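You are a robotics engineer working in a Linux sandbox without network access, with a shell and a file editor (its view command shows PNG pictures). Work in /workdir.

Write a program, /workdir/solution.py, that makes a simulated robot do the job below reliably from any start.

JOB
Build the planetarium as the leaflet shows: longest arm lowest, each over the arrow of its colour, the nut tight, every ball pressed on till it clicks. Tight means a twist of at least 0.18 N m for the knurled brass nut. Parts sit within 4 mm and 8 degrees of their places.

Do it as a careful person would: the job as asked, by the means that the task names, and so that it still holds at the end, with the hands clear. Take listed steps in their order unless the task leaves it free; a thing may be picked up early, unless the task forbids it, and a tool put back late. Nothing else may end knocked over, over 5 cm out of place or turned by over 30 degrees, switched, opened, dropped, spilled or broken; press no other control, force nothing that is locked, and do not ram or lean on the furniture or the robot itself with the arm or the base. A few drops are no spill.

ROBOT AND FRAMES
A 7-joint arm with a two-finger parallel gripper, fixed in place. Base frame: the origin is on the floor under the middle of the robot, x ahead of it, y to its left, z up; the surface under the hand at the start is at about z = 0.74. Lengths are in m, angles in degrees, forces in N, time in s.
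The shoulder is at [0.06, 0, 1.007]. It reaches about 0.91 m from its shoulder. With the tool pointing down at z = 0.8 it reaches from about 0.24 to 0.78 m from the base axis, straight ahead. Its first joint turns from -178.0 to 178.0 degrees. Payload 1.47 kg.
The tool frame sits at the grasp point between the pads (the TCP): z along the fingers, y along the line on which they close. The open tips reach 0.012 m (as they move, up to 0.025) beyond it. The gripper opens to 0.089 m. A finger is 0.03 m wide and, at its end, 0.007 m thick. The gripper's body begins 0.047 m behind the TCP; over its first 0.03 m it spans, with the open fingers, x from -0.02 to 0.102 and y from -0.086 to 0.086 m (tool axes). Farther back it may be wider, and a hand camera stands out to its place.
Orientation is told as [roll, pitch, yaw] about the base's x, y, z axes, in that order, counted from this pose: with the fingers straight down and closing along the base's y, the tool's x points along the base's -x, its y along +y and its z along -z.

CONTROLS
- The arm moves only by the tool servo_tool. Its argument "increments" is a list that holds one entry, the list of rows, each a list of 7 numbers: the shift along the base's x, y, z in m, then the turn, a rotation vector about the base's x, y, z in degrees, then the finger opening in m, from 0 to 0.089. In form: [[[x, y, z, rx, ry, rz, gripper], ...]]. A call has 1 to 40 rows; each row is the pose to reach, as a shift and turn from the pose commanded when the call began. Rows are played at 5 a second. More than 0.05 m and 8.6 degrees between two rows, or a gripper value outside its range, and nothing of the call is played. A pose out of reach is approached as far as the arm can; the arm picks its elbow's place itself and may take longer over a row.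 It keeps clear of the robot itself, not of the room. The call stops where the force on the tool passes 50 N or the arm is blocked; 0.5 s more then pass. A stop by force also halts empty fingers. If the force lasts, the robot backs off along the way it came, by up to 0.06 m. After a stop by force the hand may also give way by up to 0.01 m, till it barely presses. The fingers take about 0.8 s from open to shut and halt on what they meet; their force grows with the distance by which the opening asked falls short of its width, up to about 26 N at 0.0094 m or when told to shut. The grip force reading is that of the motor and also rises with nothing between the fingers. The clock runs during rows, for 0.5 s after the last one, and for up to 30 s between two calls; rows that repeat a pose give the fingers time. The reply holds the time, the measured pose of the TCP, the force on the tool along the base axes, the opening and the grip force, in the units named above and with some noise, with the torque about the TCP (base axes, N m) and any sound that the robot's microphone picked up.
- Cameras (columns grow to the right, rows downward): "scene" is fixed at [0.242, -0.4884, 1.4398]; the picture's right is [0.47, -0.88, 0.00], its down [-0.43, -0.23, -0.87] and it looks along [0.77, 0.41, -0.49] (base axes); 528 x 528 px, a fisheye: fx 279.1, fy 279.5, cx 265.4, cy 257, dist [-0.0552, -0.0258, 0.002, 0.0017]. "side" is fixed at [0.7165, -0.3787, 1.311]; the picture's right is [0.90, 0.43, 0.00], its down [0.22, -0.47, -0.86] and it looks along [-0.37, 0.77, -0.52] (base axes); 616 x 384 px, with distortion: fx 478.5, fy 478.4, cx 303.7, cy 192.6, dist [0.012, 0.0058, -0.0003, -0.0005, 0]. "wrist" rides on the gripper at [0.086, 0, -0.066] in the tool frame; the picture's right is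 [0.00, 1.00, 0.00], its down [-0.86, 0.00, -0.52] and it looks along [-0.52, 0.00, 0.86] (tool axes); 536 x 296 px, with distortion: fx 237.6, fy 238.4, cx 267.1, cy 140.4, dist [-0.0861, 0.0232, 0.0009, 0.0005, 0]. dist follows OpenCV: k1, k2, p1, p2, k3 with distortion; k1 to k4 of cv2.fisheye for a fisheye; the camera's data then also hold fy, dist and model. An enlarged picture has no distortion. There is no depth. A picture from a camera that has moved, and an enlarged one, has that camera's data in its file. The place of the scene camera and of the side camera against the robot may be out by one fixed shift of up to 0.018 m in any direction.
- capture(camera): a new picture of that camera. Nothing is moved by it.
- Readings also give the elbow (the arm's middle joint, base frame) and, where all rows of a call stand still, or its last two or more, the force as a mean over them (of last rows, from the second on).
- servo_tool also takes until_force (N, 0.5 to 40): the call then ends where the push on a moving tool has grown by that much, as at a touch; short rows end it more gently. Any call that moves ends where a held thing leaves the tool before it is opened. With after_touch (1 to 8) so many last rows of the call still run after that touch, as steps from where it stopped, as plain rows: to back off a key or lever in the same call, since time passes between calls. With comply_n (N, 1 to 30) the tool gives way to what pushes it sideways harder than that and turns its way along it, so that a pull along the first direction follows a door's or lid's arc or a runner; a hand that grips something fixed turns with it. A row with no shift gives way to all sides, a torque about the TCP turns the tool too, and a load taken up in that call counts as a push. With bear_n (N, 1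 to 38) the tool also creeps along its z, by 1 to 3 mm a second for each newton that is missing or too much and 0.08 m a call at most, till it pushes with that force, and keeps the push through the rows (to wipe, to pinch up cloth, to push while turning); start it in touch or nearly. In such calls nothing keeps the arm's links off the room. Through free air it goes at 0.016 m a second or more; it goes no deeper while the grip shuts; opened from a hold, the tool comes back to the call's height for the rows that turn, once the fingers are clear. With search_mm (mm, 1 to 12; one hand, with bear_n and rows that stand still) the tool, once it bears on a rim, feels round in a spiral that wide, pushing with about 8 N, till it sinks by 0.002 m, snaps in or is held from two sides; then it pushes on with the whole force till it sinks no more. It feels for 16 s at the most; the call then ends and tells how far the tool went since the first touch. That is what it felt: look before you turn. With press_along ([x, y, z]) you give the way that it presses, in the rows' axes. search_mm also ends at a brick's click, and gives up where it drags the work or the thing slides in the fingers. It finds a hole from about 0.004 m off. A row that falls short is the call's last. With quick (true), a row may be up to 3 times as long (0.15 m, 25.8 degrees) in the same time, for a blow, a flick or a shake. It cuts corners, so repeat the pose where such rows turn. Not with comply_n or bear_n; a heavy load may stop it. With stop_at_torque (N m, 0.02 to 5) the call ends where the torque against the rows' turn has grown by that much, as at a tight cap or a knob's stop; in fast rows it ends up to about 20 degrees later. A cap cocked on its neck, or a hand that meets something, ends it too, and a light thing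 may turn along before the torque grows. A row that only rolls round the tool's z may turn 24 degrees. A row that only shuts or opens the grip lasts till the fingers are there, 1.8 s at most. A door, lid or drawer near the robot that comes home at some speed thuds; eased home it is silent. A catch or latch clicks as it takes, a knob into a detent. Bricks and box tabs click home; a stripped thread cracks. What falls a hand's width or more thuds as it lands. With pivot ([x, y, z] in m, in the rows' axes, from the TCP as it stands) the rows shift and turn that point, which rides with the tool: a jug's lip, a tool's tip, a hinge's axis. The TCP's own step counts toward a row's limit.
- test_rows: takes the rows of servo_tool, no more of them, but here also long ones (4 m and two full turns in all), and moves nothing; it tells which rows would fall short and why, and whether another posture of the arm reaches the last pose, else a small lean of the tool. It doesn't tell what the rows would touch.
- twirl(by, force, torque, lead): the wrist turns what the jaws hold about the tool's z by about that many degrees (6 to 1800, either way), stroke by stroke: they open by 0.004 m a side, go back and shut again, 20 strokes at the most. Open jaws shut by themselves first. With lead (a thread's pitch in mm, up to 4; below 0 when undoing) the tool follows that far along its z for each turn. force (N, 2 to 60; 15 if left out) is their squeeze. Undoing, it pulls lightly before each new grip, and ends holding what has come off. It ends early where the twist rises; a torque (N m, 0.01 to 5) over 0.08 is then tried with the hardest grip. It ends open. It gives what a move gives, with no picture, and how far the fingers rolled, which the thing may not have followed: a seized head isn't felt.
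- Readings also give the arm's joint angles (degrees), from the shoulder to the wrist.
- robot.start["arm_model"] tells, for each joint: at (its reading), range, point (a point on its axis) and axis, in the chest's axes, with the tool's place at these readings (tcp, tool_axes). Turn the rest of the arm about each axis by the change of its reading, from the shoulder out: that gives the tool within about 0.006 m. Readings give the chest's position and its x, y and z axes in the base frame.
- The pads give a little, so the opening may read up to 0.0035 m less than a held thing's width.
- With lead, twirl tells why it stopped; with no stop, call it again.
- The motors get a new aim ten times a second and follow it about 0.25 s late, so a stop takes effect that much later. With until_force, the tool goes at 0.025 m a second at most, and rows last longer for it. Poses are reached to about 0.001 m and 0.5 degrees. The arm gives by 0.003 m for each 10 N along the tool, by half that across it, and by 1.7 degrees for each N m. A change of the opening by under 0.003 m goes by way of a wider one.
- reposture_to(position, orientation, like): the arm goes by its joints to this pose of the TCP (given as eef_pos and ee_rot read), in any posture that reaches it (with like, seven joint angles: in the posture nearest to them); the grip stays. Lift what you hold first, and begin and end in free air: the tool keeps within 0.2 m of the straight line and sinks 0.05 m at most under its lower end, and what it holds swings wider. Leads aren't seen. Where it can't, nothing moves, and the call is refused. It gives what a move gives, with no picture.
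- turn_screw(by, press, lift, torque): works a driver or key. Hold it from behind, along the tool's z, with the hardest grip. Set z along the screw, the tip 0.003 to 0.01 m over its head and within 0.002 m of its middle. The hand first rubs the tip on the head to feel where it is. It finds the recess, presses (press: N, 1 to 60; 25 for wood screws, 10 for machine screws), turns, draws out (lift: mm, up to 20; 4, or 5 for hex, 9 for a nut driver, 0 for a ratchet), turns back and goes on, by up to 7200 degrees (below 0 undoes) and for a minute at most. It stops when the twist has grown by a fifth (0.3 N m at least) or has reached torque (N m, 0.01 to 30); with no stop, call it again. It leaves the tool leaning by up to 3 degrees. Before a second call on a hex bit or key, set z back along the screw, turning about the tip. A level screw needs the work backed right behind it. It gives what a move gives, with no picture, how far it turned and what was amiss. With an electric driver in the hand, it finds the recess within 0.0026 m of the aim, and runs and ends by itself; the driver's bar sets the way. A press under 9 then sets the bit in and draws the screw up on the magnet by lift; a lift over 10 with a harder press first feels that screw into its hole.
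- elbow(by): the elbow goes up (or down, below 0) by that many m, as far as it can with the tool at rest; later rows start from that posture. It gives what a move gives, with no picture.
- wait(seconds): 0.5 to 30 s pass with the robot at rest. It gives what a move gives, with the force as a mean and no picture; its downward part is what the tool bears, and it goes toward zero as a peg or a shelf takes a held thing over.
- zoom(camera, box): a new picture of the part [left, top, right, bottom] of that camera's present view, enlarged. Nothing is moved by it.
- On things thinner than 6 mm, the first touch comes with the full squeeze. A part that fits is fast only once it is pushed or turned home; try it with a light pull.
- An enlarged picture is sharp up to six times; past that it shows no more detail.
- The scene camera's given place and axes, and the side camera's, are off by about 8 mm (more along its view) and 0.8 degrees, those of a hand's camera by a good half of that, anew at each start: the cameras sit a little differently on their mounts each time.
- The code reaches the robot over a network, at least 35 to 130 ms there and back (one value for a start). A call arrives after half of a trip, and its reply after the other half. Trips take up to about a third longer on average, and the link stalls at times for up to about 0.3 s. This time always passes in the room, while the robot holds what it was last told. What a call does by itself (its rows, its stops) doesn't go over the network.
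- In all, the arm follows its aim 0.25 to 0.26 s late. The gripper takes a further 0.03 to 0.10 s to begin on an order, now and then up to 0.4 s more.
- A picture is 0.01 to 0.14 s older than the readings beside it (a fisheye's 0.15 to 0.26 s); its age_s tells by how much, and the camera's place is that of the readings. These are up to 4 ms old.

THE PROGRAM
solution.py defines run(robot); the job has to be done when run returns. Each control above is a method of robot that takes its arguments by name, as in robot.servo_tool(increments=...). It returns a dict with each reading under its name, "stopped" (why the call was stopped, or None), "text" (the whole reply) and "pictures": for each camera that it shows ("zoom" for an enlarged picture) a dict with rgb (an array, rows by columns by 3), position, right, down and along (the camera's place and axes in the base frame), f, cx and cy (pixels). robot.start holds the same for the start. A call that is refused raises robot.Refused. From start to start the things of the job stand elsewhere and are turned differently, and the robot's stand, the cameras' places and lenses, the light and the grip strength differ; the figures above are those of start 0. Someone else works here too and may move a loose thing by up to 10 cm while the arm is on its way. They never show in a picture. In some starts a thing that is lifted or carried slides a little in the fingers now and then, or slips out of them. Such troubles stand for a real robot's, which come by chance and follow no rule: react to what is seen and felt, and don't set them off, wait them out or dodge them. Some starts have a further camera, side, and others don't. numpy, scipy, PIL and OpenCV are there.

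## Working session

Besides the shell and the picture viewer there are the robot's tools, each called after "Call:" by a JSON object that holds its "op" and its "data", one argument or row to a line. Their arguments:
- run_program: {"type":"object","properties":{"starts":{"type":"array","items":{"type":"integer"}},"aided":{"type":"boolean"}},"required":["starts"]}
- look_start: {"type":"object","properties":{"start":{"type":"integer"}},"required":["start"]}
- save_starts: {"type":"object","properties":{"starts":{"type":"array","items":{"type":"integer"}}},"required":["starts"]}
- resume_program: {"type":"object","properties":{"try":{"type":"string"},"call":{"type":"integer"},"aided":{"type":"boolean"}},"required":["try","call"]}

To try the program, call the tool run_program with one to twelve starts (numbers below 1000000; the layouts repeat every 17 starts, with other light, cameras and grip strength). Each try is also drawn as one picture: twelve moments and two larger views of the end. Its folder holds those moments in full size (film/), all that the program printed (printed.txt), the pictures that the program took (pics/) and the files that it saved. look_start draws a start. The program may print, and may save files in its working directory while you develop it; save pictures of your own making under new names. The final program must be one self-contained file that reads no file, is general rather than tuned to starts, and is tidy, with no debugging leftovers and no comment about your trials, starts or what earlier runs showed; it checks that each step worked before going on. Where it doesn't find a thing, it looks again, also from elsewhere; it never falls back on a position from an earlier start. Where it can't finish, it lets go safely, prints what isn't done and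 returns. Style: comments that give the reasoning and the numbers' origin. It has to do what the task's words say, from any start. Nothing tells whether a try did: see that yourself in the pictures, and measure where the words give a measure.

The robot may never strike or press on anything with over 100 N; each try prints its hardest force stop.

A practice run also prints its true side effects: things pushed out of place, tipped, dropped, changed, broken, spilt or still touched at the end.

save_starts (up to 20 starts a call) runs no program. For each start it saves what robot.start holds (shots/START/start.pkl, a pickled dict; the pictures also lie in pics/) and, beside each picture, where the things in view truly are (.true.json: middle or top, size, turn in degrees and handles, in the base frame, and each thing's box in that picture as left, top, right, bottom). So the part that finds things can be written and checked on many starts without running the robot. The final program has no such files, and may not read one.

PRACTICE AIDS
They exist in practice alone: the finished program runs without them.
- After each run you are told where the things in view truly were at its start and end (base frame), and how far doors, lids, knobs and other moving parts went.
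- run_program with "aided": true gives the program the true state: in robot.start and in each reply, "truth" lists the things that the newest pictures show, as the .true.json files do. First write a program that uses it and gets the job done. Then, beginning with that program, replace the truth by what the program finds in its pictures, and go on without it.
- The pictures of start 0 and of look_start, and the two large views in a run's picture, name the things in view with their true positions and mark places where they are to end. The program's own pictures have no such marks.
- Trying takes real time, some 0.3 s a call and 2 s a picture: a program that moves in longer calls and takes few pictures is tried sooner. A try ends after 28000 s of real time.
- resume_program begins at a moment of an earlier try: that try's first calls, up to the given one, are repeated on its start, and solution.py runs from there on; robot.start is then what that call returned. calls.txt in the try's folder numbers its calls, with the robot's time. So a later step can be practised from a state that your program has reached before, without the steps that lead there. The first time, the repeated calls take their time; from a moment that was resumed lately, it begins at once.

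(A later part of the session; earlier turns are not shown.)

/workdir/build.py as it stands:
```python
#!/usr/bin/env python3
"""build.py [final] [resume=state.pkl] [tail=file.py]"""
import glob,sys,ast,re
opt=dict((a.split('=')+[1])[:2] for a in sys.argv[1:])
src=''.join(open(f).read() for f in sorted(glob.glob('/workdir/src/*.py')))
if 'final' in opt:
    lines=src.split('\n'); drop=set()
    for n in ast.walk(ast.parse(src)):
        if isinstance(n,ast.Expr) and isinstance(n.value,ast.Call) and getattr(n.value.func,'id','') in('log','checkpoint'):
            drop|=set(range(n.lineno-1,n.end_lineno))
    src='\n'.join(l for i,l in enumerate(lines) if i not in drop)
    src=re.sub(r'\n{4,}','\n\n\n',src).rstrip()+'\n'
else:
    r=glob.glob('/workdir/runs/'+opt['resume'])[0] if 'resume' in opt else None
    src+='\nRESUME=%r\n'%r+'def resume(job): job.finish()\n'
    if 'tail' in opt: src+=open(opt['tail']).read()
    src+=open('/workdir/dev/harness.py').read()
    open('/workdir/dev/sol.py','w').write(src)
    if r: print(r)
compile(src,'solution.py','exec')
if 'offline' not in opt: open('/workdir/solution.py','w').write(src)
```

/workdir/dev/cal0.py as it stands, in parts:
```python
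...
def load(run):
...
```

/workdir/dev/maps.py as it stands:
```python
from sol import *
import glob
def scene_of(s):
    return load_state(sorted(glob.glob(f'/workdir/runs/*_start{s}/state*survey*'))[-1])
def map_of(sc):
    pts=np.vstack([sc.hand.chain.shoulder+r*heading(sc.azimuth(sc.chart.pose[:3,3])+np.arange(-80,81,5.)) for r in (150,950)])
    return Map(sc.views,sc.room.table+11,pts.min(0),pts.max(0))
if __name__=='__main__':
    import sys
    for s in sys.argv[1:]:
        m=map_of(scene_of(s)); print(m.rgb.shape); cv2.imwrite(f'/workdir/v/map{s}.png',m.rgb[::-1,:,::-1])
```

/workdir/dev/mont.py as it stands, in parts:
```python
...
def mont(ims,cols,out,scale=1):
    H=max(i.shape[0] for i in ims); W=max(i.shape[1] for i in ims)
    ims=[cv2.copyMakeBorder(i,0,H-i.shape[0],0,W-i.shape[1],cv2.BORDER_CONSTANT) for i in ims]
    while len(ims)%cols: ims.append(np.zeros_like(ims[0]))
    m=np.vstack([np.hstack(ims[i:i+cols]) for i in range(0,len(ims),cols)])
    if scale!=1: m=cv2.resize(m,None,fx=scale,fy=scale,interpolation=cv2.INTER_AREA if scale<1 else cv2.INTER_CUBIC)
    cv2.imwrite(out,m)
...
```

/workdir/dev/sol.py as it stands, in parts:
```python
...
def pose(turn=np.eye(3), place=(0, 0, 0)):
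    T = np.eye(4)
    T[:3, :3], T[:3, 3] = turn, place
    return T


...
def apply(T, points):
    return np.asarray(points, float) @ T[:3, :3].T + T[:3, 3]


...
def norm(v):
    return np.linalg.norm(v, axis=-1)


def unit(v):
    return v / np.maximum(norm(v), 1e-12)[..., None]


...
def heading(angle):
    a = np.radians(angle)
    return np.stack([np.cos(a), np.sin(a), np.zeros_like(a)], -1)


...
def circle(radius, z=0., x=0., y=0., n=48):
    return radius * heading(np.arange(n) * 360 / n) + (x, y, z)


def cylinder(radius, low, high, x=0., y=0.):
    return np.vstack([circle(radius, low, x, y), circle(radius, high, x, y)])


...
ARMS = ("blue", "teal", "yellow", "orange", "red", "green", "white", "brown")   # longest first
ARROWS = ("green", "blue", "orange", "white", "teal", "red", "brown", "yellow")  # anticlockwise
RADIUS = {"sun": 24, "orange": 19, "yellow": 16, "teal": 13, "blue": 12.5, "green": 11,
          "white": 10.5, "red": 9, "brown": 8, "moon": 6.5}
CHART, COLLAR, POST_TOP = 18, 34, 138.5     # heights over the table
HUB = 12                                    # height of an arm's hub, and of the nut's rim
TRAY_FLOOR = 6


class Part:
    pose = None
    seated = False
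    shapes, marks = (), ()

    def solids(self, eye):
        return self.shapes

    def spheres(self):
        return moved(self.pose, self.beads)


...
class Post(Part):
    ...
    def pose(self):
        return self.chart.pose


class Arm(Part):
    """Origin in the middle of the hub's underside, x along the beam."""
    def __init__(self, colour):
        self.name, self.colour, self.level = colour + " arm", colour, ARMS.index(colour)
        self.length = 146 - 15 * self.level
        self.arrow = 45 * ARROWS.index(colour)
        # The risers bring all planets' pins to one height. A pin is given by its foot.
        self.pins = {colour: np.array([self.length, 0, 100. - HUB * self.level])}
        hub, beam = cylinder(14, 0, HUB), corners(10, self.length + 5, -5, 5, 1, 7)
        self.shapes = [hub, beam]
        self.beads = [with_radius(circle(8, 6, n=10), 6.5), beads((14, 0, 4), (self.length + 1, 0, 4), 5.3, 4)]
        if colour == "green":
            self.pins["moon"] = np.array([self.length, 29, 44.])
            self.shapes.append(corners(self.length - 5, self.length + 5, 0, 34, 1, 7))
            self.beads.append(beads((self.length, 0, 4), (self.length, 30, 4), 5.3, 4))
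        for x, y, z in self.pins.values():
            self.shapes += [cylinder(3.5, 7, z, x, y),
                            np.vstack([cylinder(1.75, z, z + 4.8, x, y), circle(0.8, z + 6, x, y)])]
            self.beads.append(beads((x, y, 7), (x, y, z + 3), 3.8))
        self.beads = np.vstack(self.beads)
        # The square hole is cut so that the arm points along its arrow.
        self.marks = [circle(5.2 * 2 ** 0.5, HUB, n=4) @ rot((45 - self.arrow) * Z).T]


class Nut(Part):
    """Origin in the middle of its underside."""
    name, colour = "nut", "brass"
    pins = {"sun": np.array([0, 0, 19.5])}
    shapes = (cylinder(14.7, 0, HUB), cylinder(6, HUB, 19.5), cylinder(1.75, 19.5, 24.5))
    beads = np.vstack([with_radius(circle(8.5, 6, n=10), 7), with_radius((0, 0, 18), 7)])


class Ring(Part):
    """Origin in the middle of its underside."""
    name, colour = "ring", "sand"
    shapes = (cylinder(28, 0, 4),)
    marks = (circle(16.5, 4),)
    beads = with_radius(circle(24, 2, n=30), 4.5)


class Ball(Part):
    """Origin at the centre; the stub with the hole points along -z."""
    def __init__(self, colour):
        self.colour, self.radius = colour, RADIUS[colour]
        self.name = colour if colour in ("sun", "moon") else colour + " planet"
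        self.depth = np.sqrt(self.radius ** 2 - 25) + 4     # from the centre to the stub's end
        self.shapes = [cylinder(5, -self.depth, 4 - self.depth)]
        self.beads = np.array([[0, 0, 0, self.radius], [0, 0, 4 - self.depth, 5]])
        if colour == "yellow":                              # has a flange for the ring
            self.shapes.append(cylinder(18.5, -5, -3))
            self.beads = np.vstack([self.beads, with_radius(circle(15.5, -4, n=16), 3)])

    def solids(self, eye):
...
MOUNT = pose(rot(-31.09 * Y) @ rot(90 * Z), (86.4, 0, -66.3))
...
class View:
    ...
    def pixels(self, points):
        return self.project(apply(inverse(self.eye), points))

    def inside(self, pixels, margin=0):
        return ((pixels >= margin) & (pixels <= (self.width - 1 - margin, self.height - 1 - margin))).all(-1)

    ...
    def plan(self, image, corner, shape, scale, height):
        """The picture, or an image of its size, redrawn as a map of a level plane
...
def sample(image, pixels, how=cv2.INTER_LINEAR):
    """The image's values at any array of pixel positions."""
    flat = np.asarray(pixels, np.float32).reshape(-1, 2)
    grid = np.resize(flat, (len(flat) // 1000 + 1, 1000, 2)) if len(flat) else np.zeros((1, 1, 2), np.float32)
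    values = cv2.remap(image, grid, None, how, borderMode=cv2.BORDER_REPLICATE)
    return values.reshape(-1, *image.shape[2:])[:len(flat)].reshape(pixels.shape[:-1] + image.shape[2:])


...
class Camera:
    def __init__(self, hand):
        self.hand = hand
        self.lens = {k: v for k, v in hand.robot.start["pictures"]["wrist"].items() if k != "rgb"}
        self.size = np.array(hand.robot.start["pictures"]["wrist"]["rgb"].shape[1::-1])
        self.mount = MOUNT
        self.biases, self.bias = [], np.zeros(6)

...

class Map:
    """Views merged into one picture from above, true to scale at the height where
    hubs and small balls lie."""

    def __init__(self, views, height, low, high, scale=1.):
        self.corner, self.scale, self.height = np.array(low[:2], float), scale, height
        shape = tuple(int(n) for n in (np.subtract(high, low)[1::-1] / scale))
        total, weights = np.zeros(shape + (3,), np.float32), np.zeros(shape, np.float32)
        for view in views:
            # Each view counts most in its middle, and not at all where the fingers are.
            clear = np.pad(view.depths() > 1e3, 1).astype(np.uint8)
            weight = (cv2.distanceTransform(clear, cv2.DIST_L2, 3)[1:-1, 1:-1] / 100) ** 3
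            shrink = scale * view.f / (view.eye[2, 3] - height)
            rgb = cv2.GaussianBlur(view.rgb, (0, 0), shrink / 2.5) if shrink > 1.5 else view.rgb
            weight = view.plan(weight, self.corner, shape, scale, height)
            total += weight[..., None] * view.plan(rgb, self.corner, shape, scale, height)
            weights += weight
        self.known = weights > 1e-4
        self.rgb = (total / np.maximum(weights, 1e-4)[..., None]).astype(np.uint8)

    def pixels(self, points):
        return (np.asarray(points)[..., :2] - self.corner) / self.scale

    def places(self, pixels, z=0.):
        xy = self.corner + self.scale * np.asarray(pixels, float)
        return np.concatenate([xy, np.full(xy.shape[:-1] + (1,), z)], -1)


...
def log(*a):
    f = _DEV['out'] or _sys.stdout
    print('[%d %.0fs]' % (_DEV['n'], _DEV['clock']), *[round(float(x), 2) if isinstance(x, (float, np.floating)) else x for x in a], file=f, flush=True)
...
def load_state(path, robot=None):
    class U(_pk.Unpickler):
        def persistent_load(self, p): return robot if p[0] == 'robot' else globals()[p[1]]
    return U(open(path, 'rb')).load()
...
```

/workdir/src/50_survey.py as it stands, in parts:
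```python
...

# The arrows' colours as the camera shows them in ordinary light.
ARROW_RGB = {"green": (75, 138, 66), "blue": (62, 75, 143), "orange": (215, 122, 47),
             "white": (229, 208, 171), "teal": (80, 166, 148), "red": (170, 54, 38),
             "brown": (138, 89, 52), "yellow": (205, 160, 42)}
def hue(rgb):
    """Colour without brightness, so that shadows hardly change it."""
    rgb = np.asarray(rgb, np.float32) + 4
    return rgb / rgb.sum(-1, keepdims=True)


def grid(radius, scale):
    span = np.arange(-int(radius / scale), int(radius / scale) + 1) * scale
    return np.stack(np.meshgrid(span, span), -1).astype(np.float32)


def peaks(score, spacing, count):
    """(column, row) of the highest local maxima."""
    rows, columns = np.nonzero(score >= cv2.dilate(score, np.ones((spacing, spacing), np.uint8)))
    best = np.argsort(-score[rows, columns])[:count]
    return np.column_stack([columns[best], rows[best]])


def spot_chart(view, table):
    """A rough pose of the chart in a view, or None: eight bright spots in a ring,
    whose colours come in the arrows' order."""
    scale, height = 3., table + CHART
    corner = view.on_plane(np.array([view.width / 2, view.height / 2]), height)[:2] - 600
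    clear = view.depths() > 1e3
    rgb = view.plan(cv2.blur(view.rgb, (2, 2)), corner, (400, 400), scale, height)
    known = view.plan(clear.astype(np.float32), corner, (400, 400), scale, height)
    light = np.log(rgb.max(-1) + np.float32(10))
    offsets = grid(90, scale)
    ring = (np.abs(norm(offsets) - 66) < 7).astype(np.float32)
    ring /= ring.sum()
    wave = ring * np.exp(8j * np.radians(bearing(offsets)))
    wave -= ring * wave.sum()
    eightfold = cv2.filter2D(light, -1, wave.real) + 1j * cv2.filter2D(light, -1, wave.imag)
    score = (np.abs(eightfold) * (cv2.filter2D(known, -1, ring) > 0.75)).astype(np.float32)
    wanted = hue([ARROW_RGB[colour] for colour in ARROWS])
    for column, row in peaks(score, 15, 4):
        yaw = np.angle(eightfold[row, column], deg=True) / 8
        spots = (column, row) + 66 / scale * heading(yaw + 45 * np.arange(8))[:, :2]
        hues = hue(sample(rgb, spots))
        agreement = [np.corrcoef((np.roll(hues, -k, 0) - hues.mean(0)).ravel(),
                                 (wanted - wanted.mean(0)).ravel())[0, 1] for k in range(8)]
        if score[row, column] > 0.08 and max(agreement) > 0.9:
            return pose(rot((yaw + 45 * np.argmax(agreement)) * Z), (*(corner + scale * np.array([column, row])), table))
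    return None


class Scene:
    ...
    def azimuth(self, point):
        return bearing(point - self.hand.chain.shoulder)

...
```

View /workdir/v/map17.png

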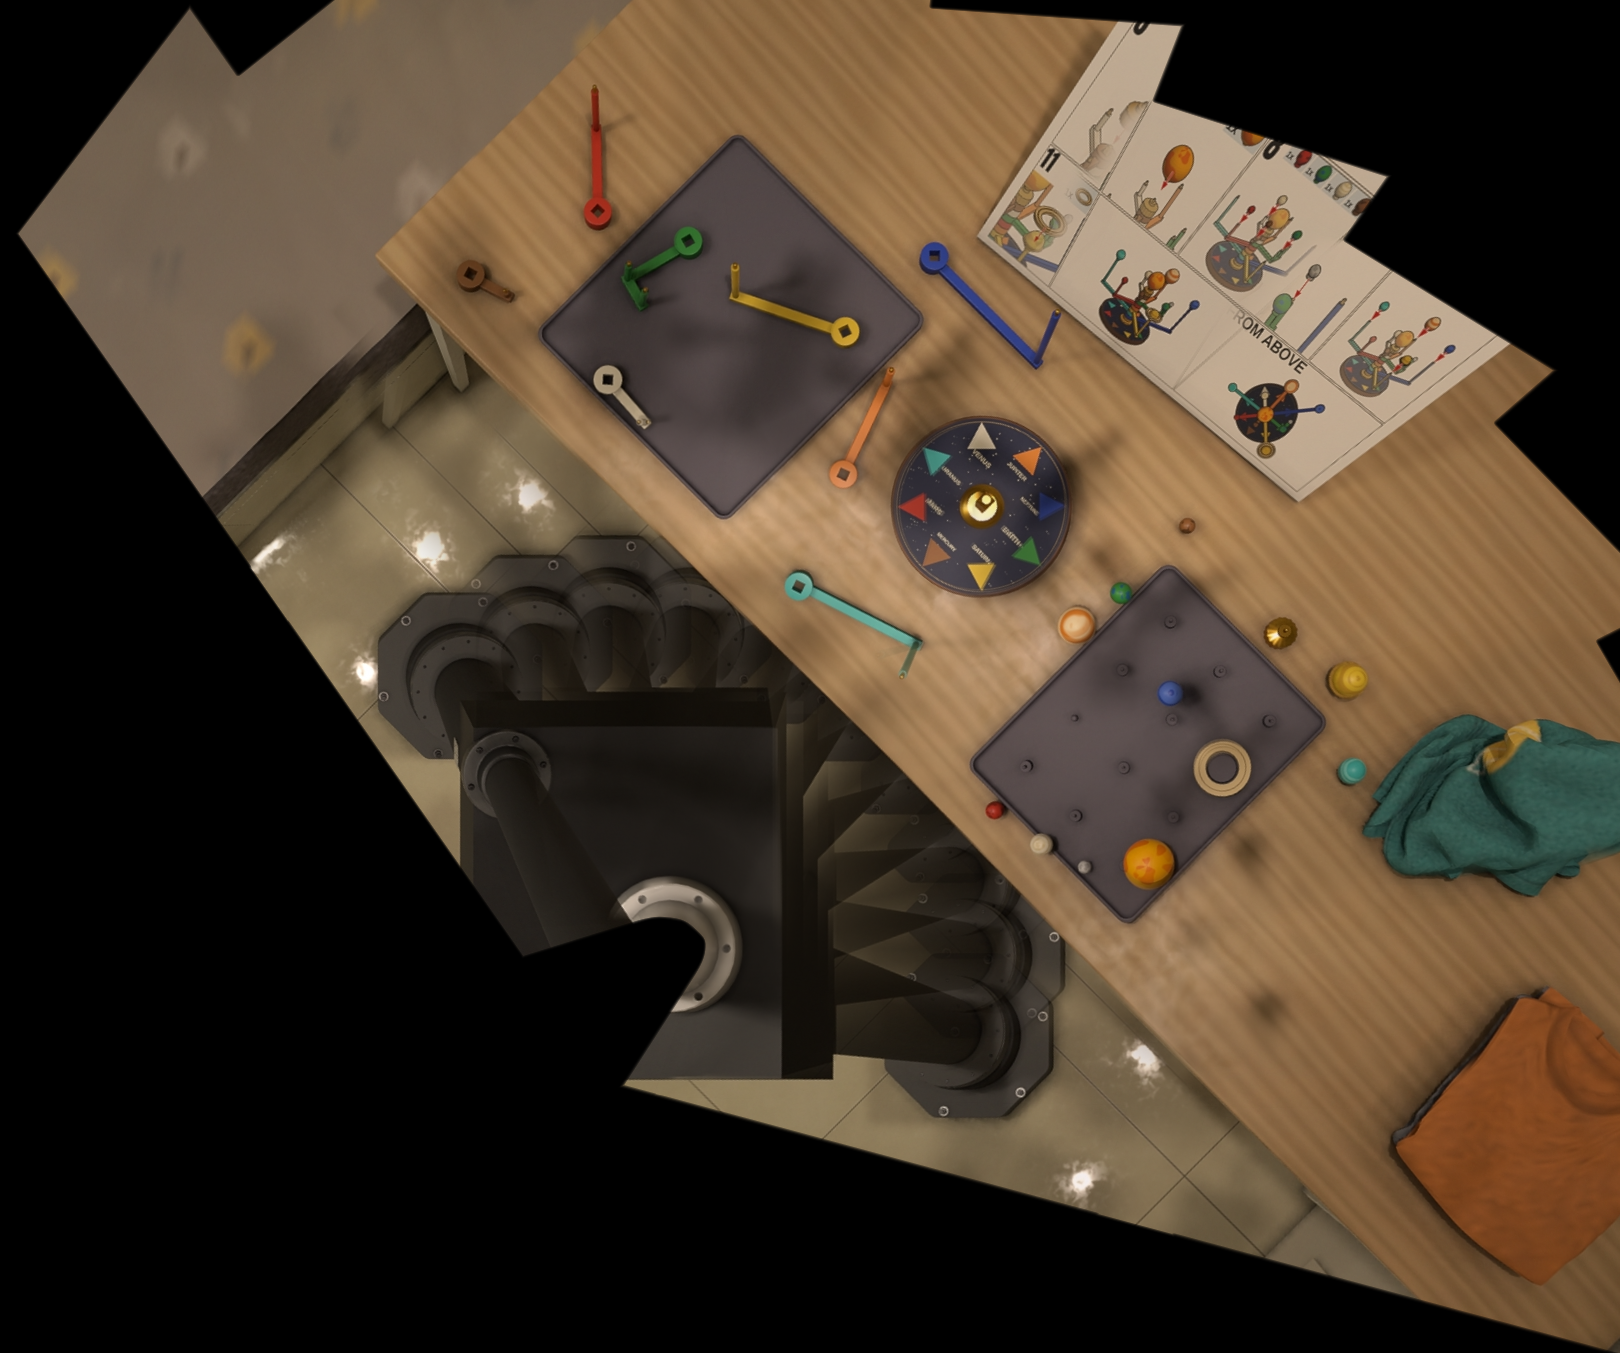

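```bash
cd /workdir/dev; cat > truth.py <<'E'
import json,numpy as np
def truth(s):
    out={}
    for c in ('scene','side','wrist'):
        try:
            for t in json.load(open(f'/workdir/shots/{s%17}/pics/000_{c}.true.json'))['things']: out[t['name']]=t
        except FileNotFoundError: pass
    return out
E
cat > t.py <<'E'
from maps import *
from truth import truth
rows={}
for s in (17,18,19,20,22,23,24,26,47):
    sc=scene_of(s); m=map_of(sc); T=truth(s); im=cv2.blur(m.rgb,(3,3))
    ar=np.array([np.median(sample(im,m.pixels(apply(sc.chart.pose,heading(45.*k)*66+circle(3,n=8)))),0) for k in range(8)])
    w=np.array([ARROW_RGB[c] for c in ARROWS]); l=np.log((w+4)/(ar+4)); l-=l.mean(1,keepdims=True); g=np.exp(np.median(l,0))
    print(s,'gain',g,'level',ar.sum(1).mean())
    H=lambda p:(100*hue(sample(im,m.pixels(p))*g))[...,[0,2]]
    for k,c in enumerate(ARROWS): rows.setdefault('arrow '+c,[]).append(100*hue(ar[k]*g)[[0,2]])
    for c,a in sc.arms.items():
        t=T[c+' planet arm']; hub=np.array(t['centre'])*1000-heading(np.array(t['yaw']))*(a.length-9)/2
        if c=='green': hub-=heading(np.array(t['yaw']+90))*10
        rows.setdefault(c+' arm',[]).append(np.median(H(hub+circle(10.5)),0))
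    for c,b in sc.balls.items():
        if c+' planet' in T: rows.setdefault(c+' ball',[]).append(np.median(H(np.array(T[c+' planet']['centre'])*1000+np.vstack([circle(b.radius*k) for k in(.3,.5,.7)])),0))
    p=np.array(T['flat planet ring']['centre'])*1000
    rows.setdefault('ring',[]).append(np.median(H(p+circle(20)),0)); rows.setdefault('tray',[]).append(np.median(H(p+circle(36)),0))
    P=sc.chart.pose[:3,3]+np.vstack([circle(r,n=200) for r in (110,130,150)]); h=H(P); L=sample(im,m.pixels(P)).sum(1); ok=(np.abs(h-np.median(h,0))<5).all(1)
    o=np.argsort(L[ok]); rows.setdefault('wood dark',[]).append(np.median(h[ok][o[:40]],0)); rows.setdefault('wood',[]).append(np.median(h[ok],0)); rows.setdefault('wood lit',[]).append(np.median(h[ok][o[-40:]],0))
    if s==17:
        for n,(u,v) in dict(sun=(1149,863),nut=(1281,633),white=(1041,844),brown=(1187,525),moon=(1084,867),paper=(1100,240),cloth=(1450,800),orangecloth=(1500,1150)).items():
            print(n,np.median(H(m.places((u,m.rgb.shape[0]-1-v))+circle(3.5)),0))
for k,v in rows.items(): v=np.array(v); print('%-13s'%k,np.median(v,0),v.std(0),' '.join('%2.0f,%2.0f'%tuple(a) for a in v))
E
python3 t.py
```

```text
17 gain [1.02 1.01 0.96] level 312.6875
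sun [56.49  9.9 ]
nut [54.    9.55]
white [40.29 25.42]
brown [50.9  17.48]
moon [37.38 29.15]
paper [38.4  27.86]
cloth [25.14 34.59]
orangecloth [55.21 13.99]
18 gain [1.09 1.   0.91] level 342.25
19 gain [1.04 1.01 0.95] level 336.0
20 gain [1.03 1.01 0.95] level 393.0
22 gain [1.05 1.01 0.93] level 319.4375
23 gain [1.08 1.03 0.9 ] level 345.1875
24 gain [1.01 1.01 0.97] level 362.4375
26 gain [1.05 1.01 0.93] level 455.6875
47 gain [1.06 1.02 0.93] level 455.25
arrow green   [27.66 23.58] [0.46 0.49] 28,23 28,24 27,24 29,24 28,23 27,24 27,24 28,23 28,23
arrow blue    [23.65 48.68] [1.06 1.39] 22,50 24,48 23,51 26,46 24,49 23,50 23,50 24,49 25,47
arrow orange  [54.58 14.02] [1.47 1.03] 56,13 53,15 56,13 53,15 55,14 55,13 56,13 53,15 51,16
arrow white   [37.92 27.57] [0.9  0.89] 39,27 38,28 38,28 38,27 39,27 38,27 38,28 36,29 37,29
arrow teal    [21.5  36.05] [0.81 0.55] 21,36 21,36 21,37 21,36 22,36 22,36 21,37 24,35 23,36
arrow red     [60.25 17.37] [1.55 0.9 ] 63,16 63,16 60,18 61,17 59,18 59,18 60,17 59,18 63,16
arrow brown   [48.04 19.79] [0.74 0.74] 48,21 49,19 47,21 48,20 48,21 48,20 48,20 49,19 50,19
arrow yellow  [48.41 12.97] [0.81 0.7 ] 49,13 48,12 48,13 48,14 48,14 49,12 48,13 50,12 47,13
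blue arm      [25.72 46.1 ] [2.41 3.25] 21,52 28,43 27,44 25,47 30,40 24,48 25,47 26,46 28,43
teal arm      [24.98 34.93] [1.47 0.67] 25,35 25,35 26,35 23,35 26,34 25,35 24,36 22,36 27,33
yellow arm    [49.18 12.67] [1.93 2.5 ] 50,12 49,12 50,11 46,17 49,13 50,11 46,16 44,18 48,14
orange arm    [52.47 16.53] [2.63 2.67] 51,18 56,12 50,19 51,18 54,15 57,12 52,17 51,17 57,12
red arm       [66.66 13.41] [2.34 1.42] 67,13 67,13 67,13 60,17 64,15 67,13 64,15 62,16 67,13
green arm     [25.84 22.4 ] [0.53 0.35] 26,22 26,22 25,23 27,22 27,22 26,22 26,23 27,22 26,22
white arm     [38.34 27.27] [0.5  0.49] 39,26 38,28 38,28 38,27 39,27 38,27 38,28 38,28 39,27
brown arm     [50.4  17.46] [1.3  1.41] 51,17 50,17 48,20 49,19 48,20 50,17 50,17 49,19 52,16
orange ball   [46.39 20.13] [3.7 3.1] 45,21 46,20 58,11 45,21 47,20 49,18 46,21 46,21 48,18
yellow ball   [50.8  10.44] [0.65 0.26] 52,10 50,11 51,11 51,10 52,10 50,11 51,10 52,10 51,10
teal ball     [23.54 35.35] [1.53 1.01] 24,35 22,36 23,36 25,33 21,36 22,36 25,34 26,34 24,35
blue ball     [24.59 45.82] [0.64 0.7 ] 25,46 24,46 24,46 24,46 25,45 24,46 25,46 26,44 25,45
green ball    [24.95 27.49] [0.44 0.73] 25,26 25,27 25,28 25,27 25,28 24,28 25,27 26,27 25,28
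red ball      [66.05 13.81] [0.83 0.75] 67,13 65,14 65,15 66,13 67,12 65,14 65,14 66,13 66,14
ring          [42.81 22.53] [0.4 0.5] 43,23 43,22 43,23 42,23 43,22 43,22 43,22 42,23 43,23
tray          [37.42 30.17] [0.5  0.45] 38,30 37,31 37,31 37,30 37,30 37,31 37,31 38,30 38,30
wood dark     [44.5 21.8] [0.81 0.94] 45,21 44,22 44,23 45,21 46,21 45,21 43,24 45,22 44,22
wood          [43.17 22.91] [0.37 0.3 ] 44,22 43,23 43,23 43,23 44,22 43,23 43,23 43,23 44,23
wood lit      [41.74 24.61] [1.05 1.07] 42,25 42,24 42,24 41,25 42,25 42,24 43,24 40,26 39,27
```

```bash
cd /workdir; python3 - <<'E'
s=open('src/15_parts.py').read()
s=s.replace('''TRAY_FLOOR = 6
''','''TRAY_FLOOR = 6

# A hue is the red and the blue share of a colour, in per cent; shadows hardly change it.
# These were measured with the white balance that gives the arrows the hues listed here.
ARROW_HUE = {"green": (27.7, 23.6), "blue": (23.6, 48.7), "orange": (54.6, 14), "white": (38, 27.6),
             "teal": (21.5, 36), "red": (60.3, 17.4), "brown": (48, 19.8), "yellow": (48.4, 13)}
ARM_HUE = {"blue": (25, 47), "teal": (24.5, 35), "yellow": (49, 12.7), "orange": (54, 15),
           "red": (65, 14), "green": (26, 22.4), "white": (38.3, 27.3), "brown": (50, 17.5)}
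BALL_HUE = {"sun": (56.5, 10), "orange": (47.5, 19), "yellow": (51, 10.4), "teal": (23.5, 35.3),
            "blue": (24.6, 46), "green": (25, 26.5), "white": (40, 25.5), "red": (66, 14),
            "brown": (51, 17.5), "moon": (37.5, 29)}
WOOD, SLATE, PAPER = (43.2, 22.9), (37.4, 30.2), (38.2, 27.8)
''')
s=s.replace('''    pose = None
    seated = False
''','''    """top is the radius and height of the circle by which a part is known from above."""
    pose = None
    seated = False
''')
s=s.replace('''        self.length = 146 - 15 * self.level
''','''        self.length, self.hue, self.top = 146 - 15 * self.level, ARM_HUE[colour], (14, HUB)
''')
s=s.replace('''    name, colour = "nut", "brass"
''','''    name, hue, top = "nut", (53, 11), (15, HUB)
''')
s=s.replace('''    name, colour = "ring", "sand"
''','''    name, hue, top = "ring", (43, 22.5), (28, 4)
''')
s=s.replace('''        self.colour, self.radius = colour, RADIUS[colour]
''','''        self.colour, self.radius, self.hue = colour, RADIUS[colour], BALL_HUE[colour]
        self.top = (self.radius, 0)
''')
s=s.replace('''            self.shapes.append(cylinder(18.5, -5, -3))
''','''            self.shapes.append(cylinder(18.5, -5, -3))
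            self.top = (17.5, 0)
''')
s+='''
class Clutter(Part):
    """Something that is only to be kept clear of."""

    def __init__(self, name, T, spheres, shapes=()):
        self.name, self.pose, self.beads, self.shapes = name, T, spheres, shapes

'''
open('src/15_parts.py','w').write(s)

s=open('src/50_survey.py').read()
a=s.index("# The arrows' colours"); b=s.index("def grid(")
s=s[:a]+s[b:]
a=s.index("def grid("); b=s.index("def spot_chart")
helpers=s[a:b]; s=s[:a]+s[b:]
s=s.replace("wanted = hue([ARROW_RGB[colour] for colour in ARROWS])","wanted = np.array([ARROW_HUE[colour] for colour in ARROWS])")
s=s.replace("hues = hue(sample(rgb, spots))","hues = tone(sample(rgb, spots))[:, :2]")
open('src/50_survey.py','w').write(s)

s=open('src/45_map.py').read()
s=s.replace('class Map:','''def tone(rgb, balance=1.):
    """Hue and, as a third value, brightness on a scale where like steps are alike in weight."""
    rgb = np.asarray(rgb, np.float32) * np.float32(balance) + 4
    total = rgb.sum(-1)
    return np.stack([100 * rgb[..., 0] / total, 100 * rgb[..., 2] / total, 8 * np.log(total)], -1)


def likeness(tones, hue, spread=1.):
    """0 to 1 for how well tones match a hue. Sheen pales a colour, so more is allowed that way."""
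    away = np.subtract(hue, PAPER) + 1e-3
    along, off = unit(away).astype(np.float32), tones[..., :2] - np.float32(hue)
    paler = off @ along / float(1.7 + 0.17 * norm(away))
    aside = off @ (along[::-1] * np.float32((1, -1))) / float(1.5 + 0.05 * norm(away))
    return np.exp(-(paler ** 2 + aside ** 2) / (2 * spread ** 2))


def distinct(a, b):
    """0 to 1 for how clearly two tones differ."""
    square = ((a - b) ** 2).sum(-1)
    return square / (square + 9)


'''+helpers+'class Map:')
s=s.replace("def __init__(self, views, height, low, high, scale=1.):","def __init__(self, views, height, low, high, scale=1.5):")
s=s.replace('''        self.rgb = (total / np.maximum(weights, 1e-4)[..., None]).astype(np.uint8)
''','''        total /= np.maximum(weights, 1e-4)[..., None]
        self.tones = tone(cv2.GaussianBlur(total, (0, 0), 0.7), views[0].source.balance)
''')
s+='''    def patches(self, mask, closing, opening, least):
        """Outlines of the large regions of a mask, in mm; closing and opening in mm, least in mm^2."""
        mask = (mask & self.known).astype(np.uint8)
        for how, size in ((cv2.MORPH_OPEN, 4), (cv2.MORPH_CLOSE, closing), (cv2.MORPH_OPEN, opening)):
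            mask = cv2.morphologyEx(mask, how, (norm(grid(size / 2, self.scale)) <= size / 2).astype(np.uint8))
        outlines = [self.places(c[:, 0])[:, :2].astype(np.float32)
                    for c in cv2.findContours(mask, cv2.RETR_EXTERNAL, cv2.CHAIN_APPROX_SIMPLE)[0]]
        return sorted((c for c in outlines if cv2.contourArea(c) > least), key=cv2.contourArea, reverse=True)

    def region(self, polygon):
        mask = np.zeros(self.known.shape, np.uint8)
        return cv2.fillPoly(mask, [self.pixels(polygon).round().astype(np.int32)], 1) > 0

    def discs(self, part, allowed, count):
        """The likeliest places of a round thing of the part's hue that differs from what is all round it."""
        radius = part.top[0]
        hole = 17.5 if isinstance(part, Ring) else 7.5 if isinstance(part, Arm) else 0
        distance = norm(grid(radius, self.scale))
        kernel = ((distance >= hole) & (distance <= 0.88 * radius)).astype(np.float32)
        inner = cv2.filter2D(self.tones, -1, kernel / kernel.sum())
        match = likeness(inner, part.hue, 1.4) * (allowed & self.known)
        rows, columns = np.nonzero(match > 0.15)
        score = np.zeros(match.shape, np.float32)
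        for step in ((radius + 3.5) / self.scale * heading(np.arange(0, 360, 30))[:, :2]).round().astype(int):
            outer = self.tones[np.clip(rows + step[1], 0, len(score) - 1), np.clip(columns + step[0], 0, score.shape[1] - 1)]
            score[rows, columns] += distinct(inner[rows, columns], outer) / 12
        score *= match ** 0.4
        found = [p for p in peaks(score, int(radius / self.scale) | 1, count) if score[p[1], p[0]] > 0.25]
        return [(self.places(p), inner[p[1], p[0]]) for p in found]

    def beam(self, arm, hub):
        """The direction in which a beam of the arm's hue and length leaves a hub, and how clear it is."""
        yaws = np.arange(0, 360, 1.5)
        middle = hub + np.arange(18, arm.length, 3.)[:, None, None] * heading(yaws)
        on, left, right = (sample(self.tones, self.pixels(middle + d * heading(yaws + 90))) for d in (0, 9, -9))
        score = (likeness(on, arm.hue, 1.6) ** 0.5 * np.minimum(distinct(on, left), distinct(on, right))).mean(0)
        score = ndimage.gaussian_filter1d(score, 1, mode="wrap")
        return yaws[score.argmax()], score.max()

'''
open('src/45_map.py','w').write(s)
s=open('src/40_camera.py').read()
s=s.replace("        self.mount = MOUNT\n","        self.mount, self.balance = MOUNT, np.ones(3)\n")
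open('src/40_camera.py','w').write(s)
E
cat >> src/50_survey.py <<'E'
    def balance(self, views):
        """Gains that bring the arrows to their listed hues."""
        spots = apply(self.chart.pose, [heading(45. * k) * 66 + circle(3, CHART, n=8) for k in range(8)])
        seen = np.array([np.median(sample(view.rgb, view.pixels(spots)), 1) for view in views]) + 4
        wanted = np.array([(r, 100 - r - b, b) for r, b in map(ARROW_HUE.get, ARROWS)])
        ratios = np.log(wanted / seen).reshape(-1, 3)
        self.camera.balance = np.exp(np.median(ratios - ratios.mean(1, keepdims=True), 0))

    def map_fixtures(self, plan):
        """Enter the trays with their pegs, the leaflet and the cloths."""
        room, tones = self.room, plan.tones
        wood = likeness(tones, WOOD)
        level = np.median(tones[..., 2][(wood > 0.8) & plan.known])
        # The trays are slate grey rectangles, about half as bright as the wood.
        slate = (likeness(tones, SLATE) > 0.45) & (np.abs(tones[..., 2] - level + 4) < 6) & (tones[..., 1] > 28.6)
        for outline in plan.patches(slate, 8, 25, 25000):
            (x, y), size, angle = cv2.minAreaRect(outline)
            log("tray?", x, y, size, angle, cv2.contourArea(outline) / np.prod(size))
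        # The leaflet is the large bright sheet.
        paper = (likeness(tones, PAPER) > 0.6) & (tones[..., 2] > level - 1.5)
        for outline in plan.patches(paper, 14, 40, 15000):
            log("paper?", cv2.minAreaRect(outline), cv2.contourArea(outline))
        cloth = (norm(tones[..., :2] - WOOD) > 9.5) & (norm(tones[..., :2] - SLATE) > 7)
        for outline in plan.patches(cloth, 14, 50, 8000):
            log("cloth?", cv2.minAreaRect(outline), cv2.contourArea(outline))
        return slate, paper, cloth

E
python3 build.py offline; cd dev; cat > maps.py <<'E'
from sol import *
import glob
def scene_of(s):
    sc=load_state(sorted(glob.glob(f'/workdir/runs/*_start{s}/state*survey*'))[-1])
    if not hasattr(sc.camera,'balance'):
        sc.camera.balance=np.ones(3)
        sc.balance([v for v in sc.views if v.inside(v.pixels(apply(sc.chart.pose,circle(75,18)))).mean()>.7])
    sc.arms={c:Arm(c) for c in ARMS}; sc.balls={c:Ball(c) for c in RADIUS}
    sc.parts = [*sc.arms.values(), sc.nut, *sc.balls.values(), sc.ring]
    sc.room.things = {thing.name: thing for thing in [sc.chart, sc.post] + sc.parts}
    return sc
def map_of(sc):
    pts=np.vstack([sc.hand.chain.shoulder+r*heading(sc.azimuth(sc.chart.pose[:3,3])+np.arange(-80,81,5.)) for r in (150,950)])
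    return Map(sc.views,sc.room.table+11,pts.min(0),pts.max(0))
def rgb_of(m):
    t=m.tones; tot=np.exp(t[...,2]/8)/100
    return np.clip(np.dstack([t[...,1]*tot,(100-t[...,0]-t[...,1])*tot,t[...,0]*tot]),0,255).astype(np.uint8)
E
cat > t.py <<'E'
from maps import *
from mont import mont
ims=[]
for s in (17,18,19,20,22,23,24,26,47):
    sc=scene_of(s); m=map_of(sc); print(s,sc.camera.balance)
    a,b,c=sc.map_fixtures(m); im=rgb_of(m)
    im[a]=im[a]//2+np.uint8((120,0,0)); im[b]=im[b]//2+np.uint8((0,120,0)); im[c]=im[c]//2+np.uint8((0,0,120))
    ims.append(cv2.resize(im[::-1],None,fx=.42,fy=.42,interpolation=cv2.INTER_AREA))
mont(ims,3,'../v/a.png')
E
python3 t.py | sed -E 's/(\.[0-9])[0-9]+/\1/g'
```

```text
17 [1.0 1.0 0.9]
[0 0s] tray? 120.3 621.4 (285.3, 266.2) 45.0 0.9
[0 0s] tray? 536.6 204.4 (286.3, 226.9) 45.0 0.8
[0 0s] paper? ((615.4, 673.4), (270.9, 495.5), 47.2) 94876.8
[0 0s] cloth? ((932.9, -191.6), (247.1, 216.4), 50.2) 42288.7
[0 0s] cloth? ((888.9, 144.9), (167.4, 244.8), 85.7) 32220.0
18 [1.1  1.0 0.9 ]
[0 0s] tray? 642.4 98.9 (285.3, 226.9) 45.0 0.9
[0 0s] tray? 226.5 515.5 (286.3, 267.2) 45.0 0.7
[0 0s] paper? ((745.7, 569.3), (296.4, 489.4), 41.2) 95250.3
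[0 0s] cloth? ((939.7, 43.8), (163.5, 136.5), 90.0) 17139.3
[0 0s] cloth? ((954.7, -307.9), (227.9, 106.4), 90.0) 14589.0
19 [1.0 1.0 0.9]
[0 0s] tray? 558.4 306.3 (266.7, 286.9) 88.9 0.9
[0 0s] tray? 574.4 -285.2 (226.5, 283.5) 90.0 0.8
[0 0s] paper? ((911.9, 35.7), (400.5, 190.5), 90.0) 48976.8
[0 0s] cloth? ((778.5, -574.8), (169.3, 239.4), 40.3) 30142.1
[0 0s] cloth? ((579.9, -836.1), (245.9, 192.4), 6.5) 28590.7
20 [1.0 1.0 0.9]
[0 0s] tray? 424.9 -334.4 (284.9, 226.4) 0.0 0.9
[0 0s] tray? 424.9 255.8 (267.0, 285.0) 90.0 0.7
[0 0s] paper? ((839.7, 29.2), (507.0, 334.5), 90.0) 104173.8
[0 0s] cloth? ((643.6, -641.0), (164.9, 282.5), 37.5) 35280.0
[0 0s] cloth? ((423.4, -864.7), (165.0, 237.0), 90.0) 32230.1
22 [1.0 1.0 0.9]
[0 0s] tray? 190.7 481.1 (285.3, 266.2) 45.0 0.8
[0 0s] tray? 607.0 63.3 (285.3, 225.9) 45.0 0.9
[0 0s] paper? ((746.2, 517.0), (319.6, 498.2), 50.6) 102035.2
[0 0s] cloth? ((921.9, 3.3), (171.0, 169.5), 90.0) 22730.6
[0 0s] cloth? ((936.2, -315.3), (250.5, 141.0), 90.0) 22173.7
23 [1.0 1.0 0.9]
[0 0s] tray? 261.3 551.3 (287.4, 267.2) 45.0 0.8
[0 0s] tray? 677.6 134.3 (286.3, 228.0) 45.0 0.9
[0 0s] tray? 39.4 44.6 (261.2, 357.5) 1.2 0.4
[0 0s] paper? ((735.5, 560.8), (245.3, 467.0), 31.0) 58971.3
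[0 0s] paper? ((-167.0, 751.1), (340.6, 238.6), 16.4) 42273.0
[0 0s] paper? ((823.3, -517.4), (158.0, 229.5), 58.1) 29472.7
[0 0s] cloth? ((957.7, 82.2), (157.5, 100.5), 90.0) 12926.2
24 [1.0 1.0 0.9]
[0 0s] tray? 226.0 515.4 (286.3, 267.2) 45.0 0.9
[0 0s] tray? 642.7 98.8 (286.3, 228.0) 45.0 0.9
[0 0s] tray? 41.0 106.3 (255.3, 231.5) 4.0 0.6
[0 0s] paper? ((743.2, 555.5), (270.4, 483.6), 45.0) 91305.0
[0 0s] cloth? ((939.3, 44.4), (161.9, 136.4), 90.0) 17560.1
[0 0s] cloth? ((979.9, -285.8), (169.7, 93.8), 48.5) 10969.8Traceback (most recent call last):
  File "/workdir/dev/t.py", line 5, in <module>
    sc=scene_of(s); m=map_of(sc); print(s,sc.camera.balance)
  File "/workdir/dev/maps.py", line 7, in scene_of
    sc.balance([v for v in sc.views if v.inside(v.pixels(apply(sc.chart.pose,circle(75,18)))).mean()>.7])
    ~~~~~~~~~~^^^^^^^^^^^^^^^^^^^^^^^^^^^^^^^^^^^^^^^^^^^^^^^^^^^^^^^^^^^^^^^^^^^^^^^^^^^^^^^^^^^^^^^^^^^
  File "/workdir/dev/sol.py", line 1039, in balance
    ratios = np.log(wanted / seen).reshape(-1, 3)
                    ~~~~~~~^~~~~~
ValueError: operands could not be broadcast together with shapes (8,3) (0,) 
```

View /workdir/v/a.png

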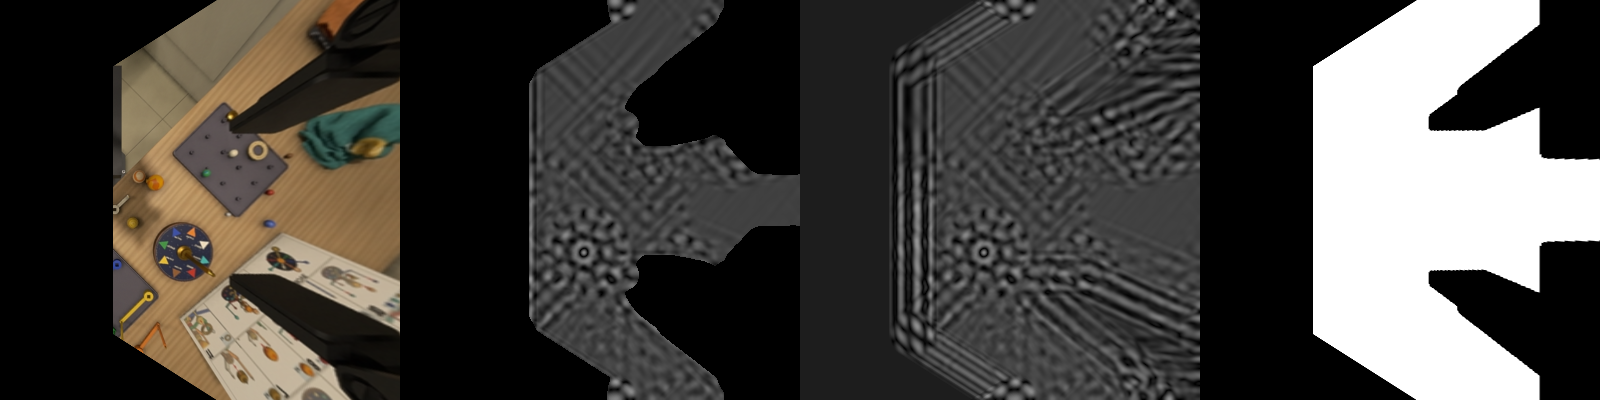

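```bash
cd /workdir/dev; sed -i 's/sc.balance(\[v for v in sc.views if .*/sc.balance([max(sc.views,key=lambda v:v.inside(v.pixels(apply(sc.chart.pose,circle(75,18)))).mean())])/' maps.py; python3 t.py | sed -E 's/(\.[0-9])[0-9]+/\1/g' | tail -16
python3 - <<'E'
from sol import *
import pickle
c=pickle.load(open('/workdir/shots/0/start.pkl','rb'))['pictures']['side']
o=1000*c['position']
ray=lambda u,v:c['along']+c['right']*(u-c['cx'])/c['f']+c['down']*(v-c['cy'])/c['f']
B=[o+ray(*p)*(742-o[2])/ray(*p)[2] for p in ((363,173),(484,243))]; e=unit(B[1]-B[0]); print(B,norm(B[1]-B[0]))
for b,p in zip(B,((429,52),(575,107))):
    r=ray(*p); t=o+r*((b-o)@e)/(r@e); d=t-b; print(d,norm(d),np.degrees(np.arcsin(d[2]/norm(d))))
E
```

```text
[0 0s] paper? ((743.2, 555.5), (270.4, 483.6), 45.0) 91305.0
[0 0s] cloth? ((939.3, 44.4), (161.9, 136.4), 90.0) 17560.1
[0 0s] cloth? ((979.9, -285.8), (169.7, 93.8), 48.5) 10969.8
26 [1.0 1.   0.9]
[0 0s] tray? 424.7 305.3 (265.5, 286.4) 90.0 0.8
[0 0s] tray? 424.7 -284.1 (226.4, 286.4) 90.0 0.9
[0 0s] paper? ((802.6, -92.1), (238.5, 226.5), 90.0) 32578.8
[0 0s] cloth? ((423.1, -821.1), (181.5, 238.4), 90.0) 35997.7
[0 0s] cloth? ((634.9, -592.3), (161.1, 270.4), 33.2) 29649.3
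47 [1.0 1.0 0.9]
[0 0s] tray? 525.2 -135.0 (226.5, 286.5) 90.0 0.9
[0 0s] tray? 588.2 454.4 (265.4, 157.4) 90.0 0.9
[0 0s] tray? 446.5 454.4 (128.9, 265.4) 0.0 0.7
[0 0s] paper? ((892.5, 213.2), (401.6, 241.9), 84.5) 69525.0
[0 0s] cloth? ((522.0, -692.1), (242.7, 219.7), 2.1) 48575.2
[0 0s] cloth? ((738.2, -440.3), (161.9, 278.5), 43.8) 31249.1
[array([403.37, 618.68, 742.  ]), array([712.3 , 450.96, 742.  ])] 351.5166051231812
[ 89.23 164.36 267.12] 326.07715893555763 55.003066082047916
[100.03 184.25 233.43] 313.7566890083054 48.07293507771679
```

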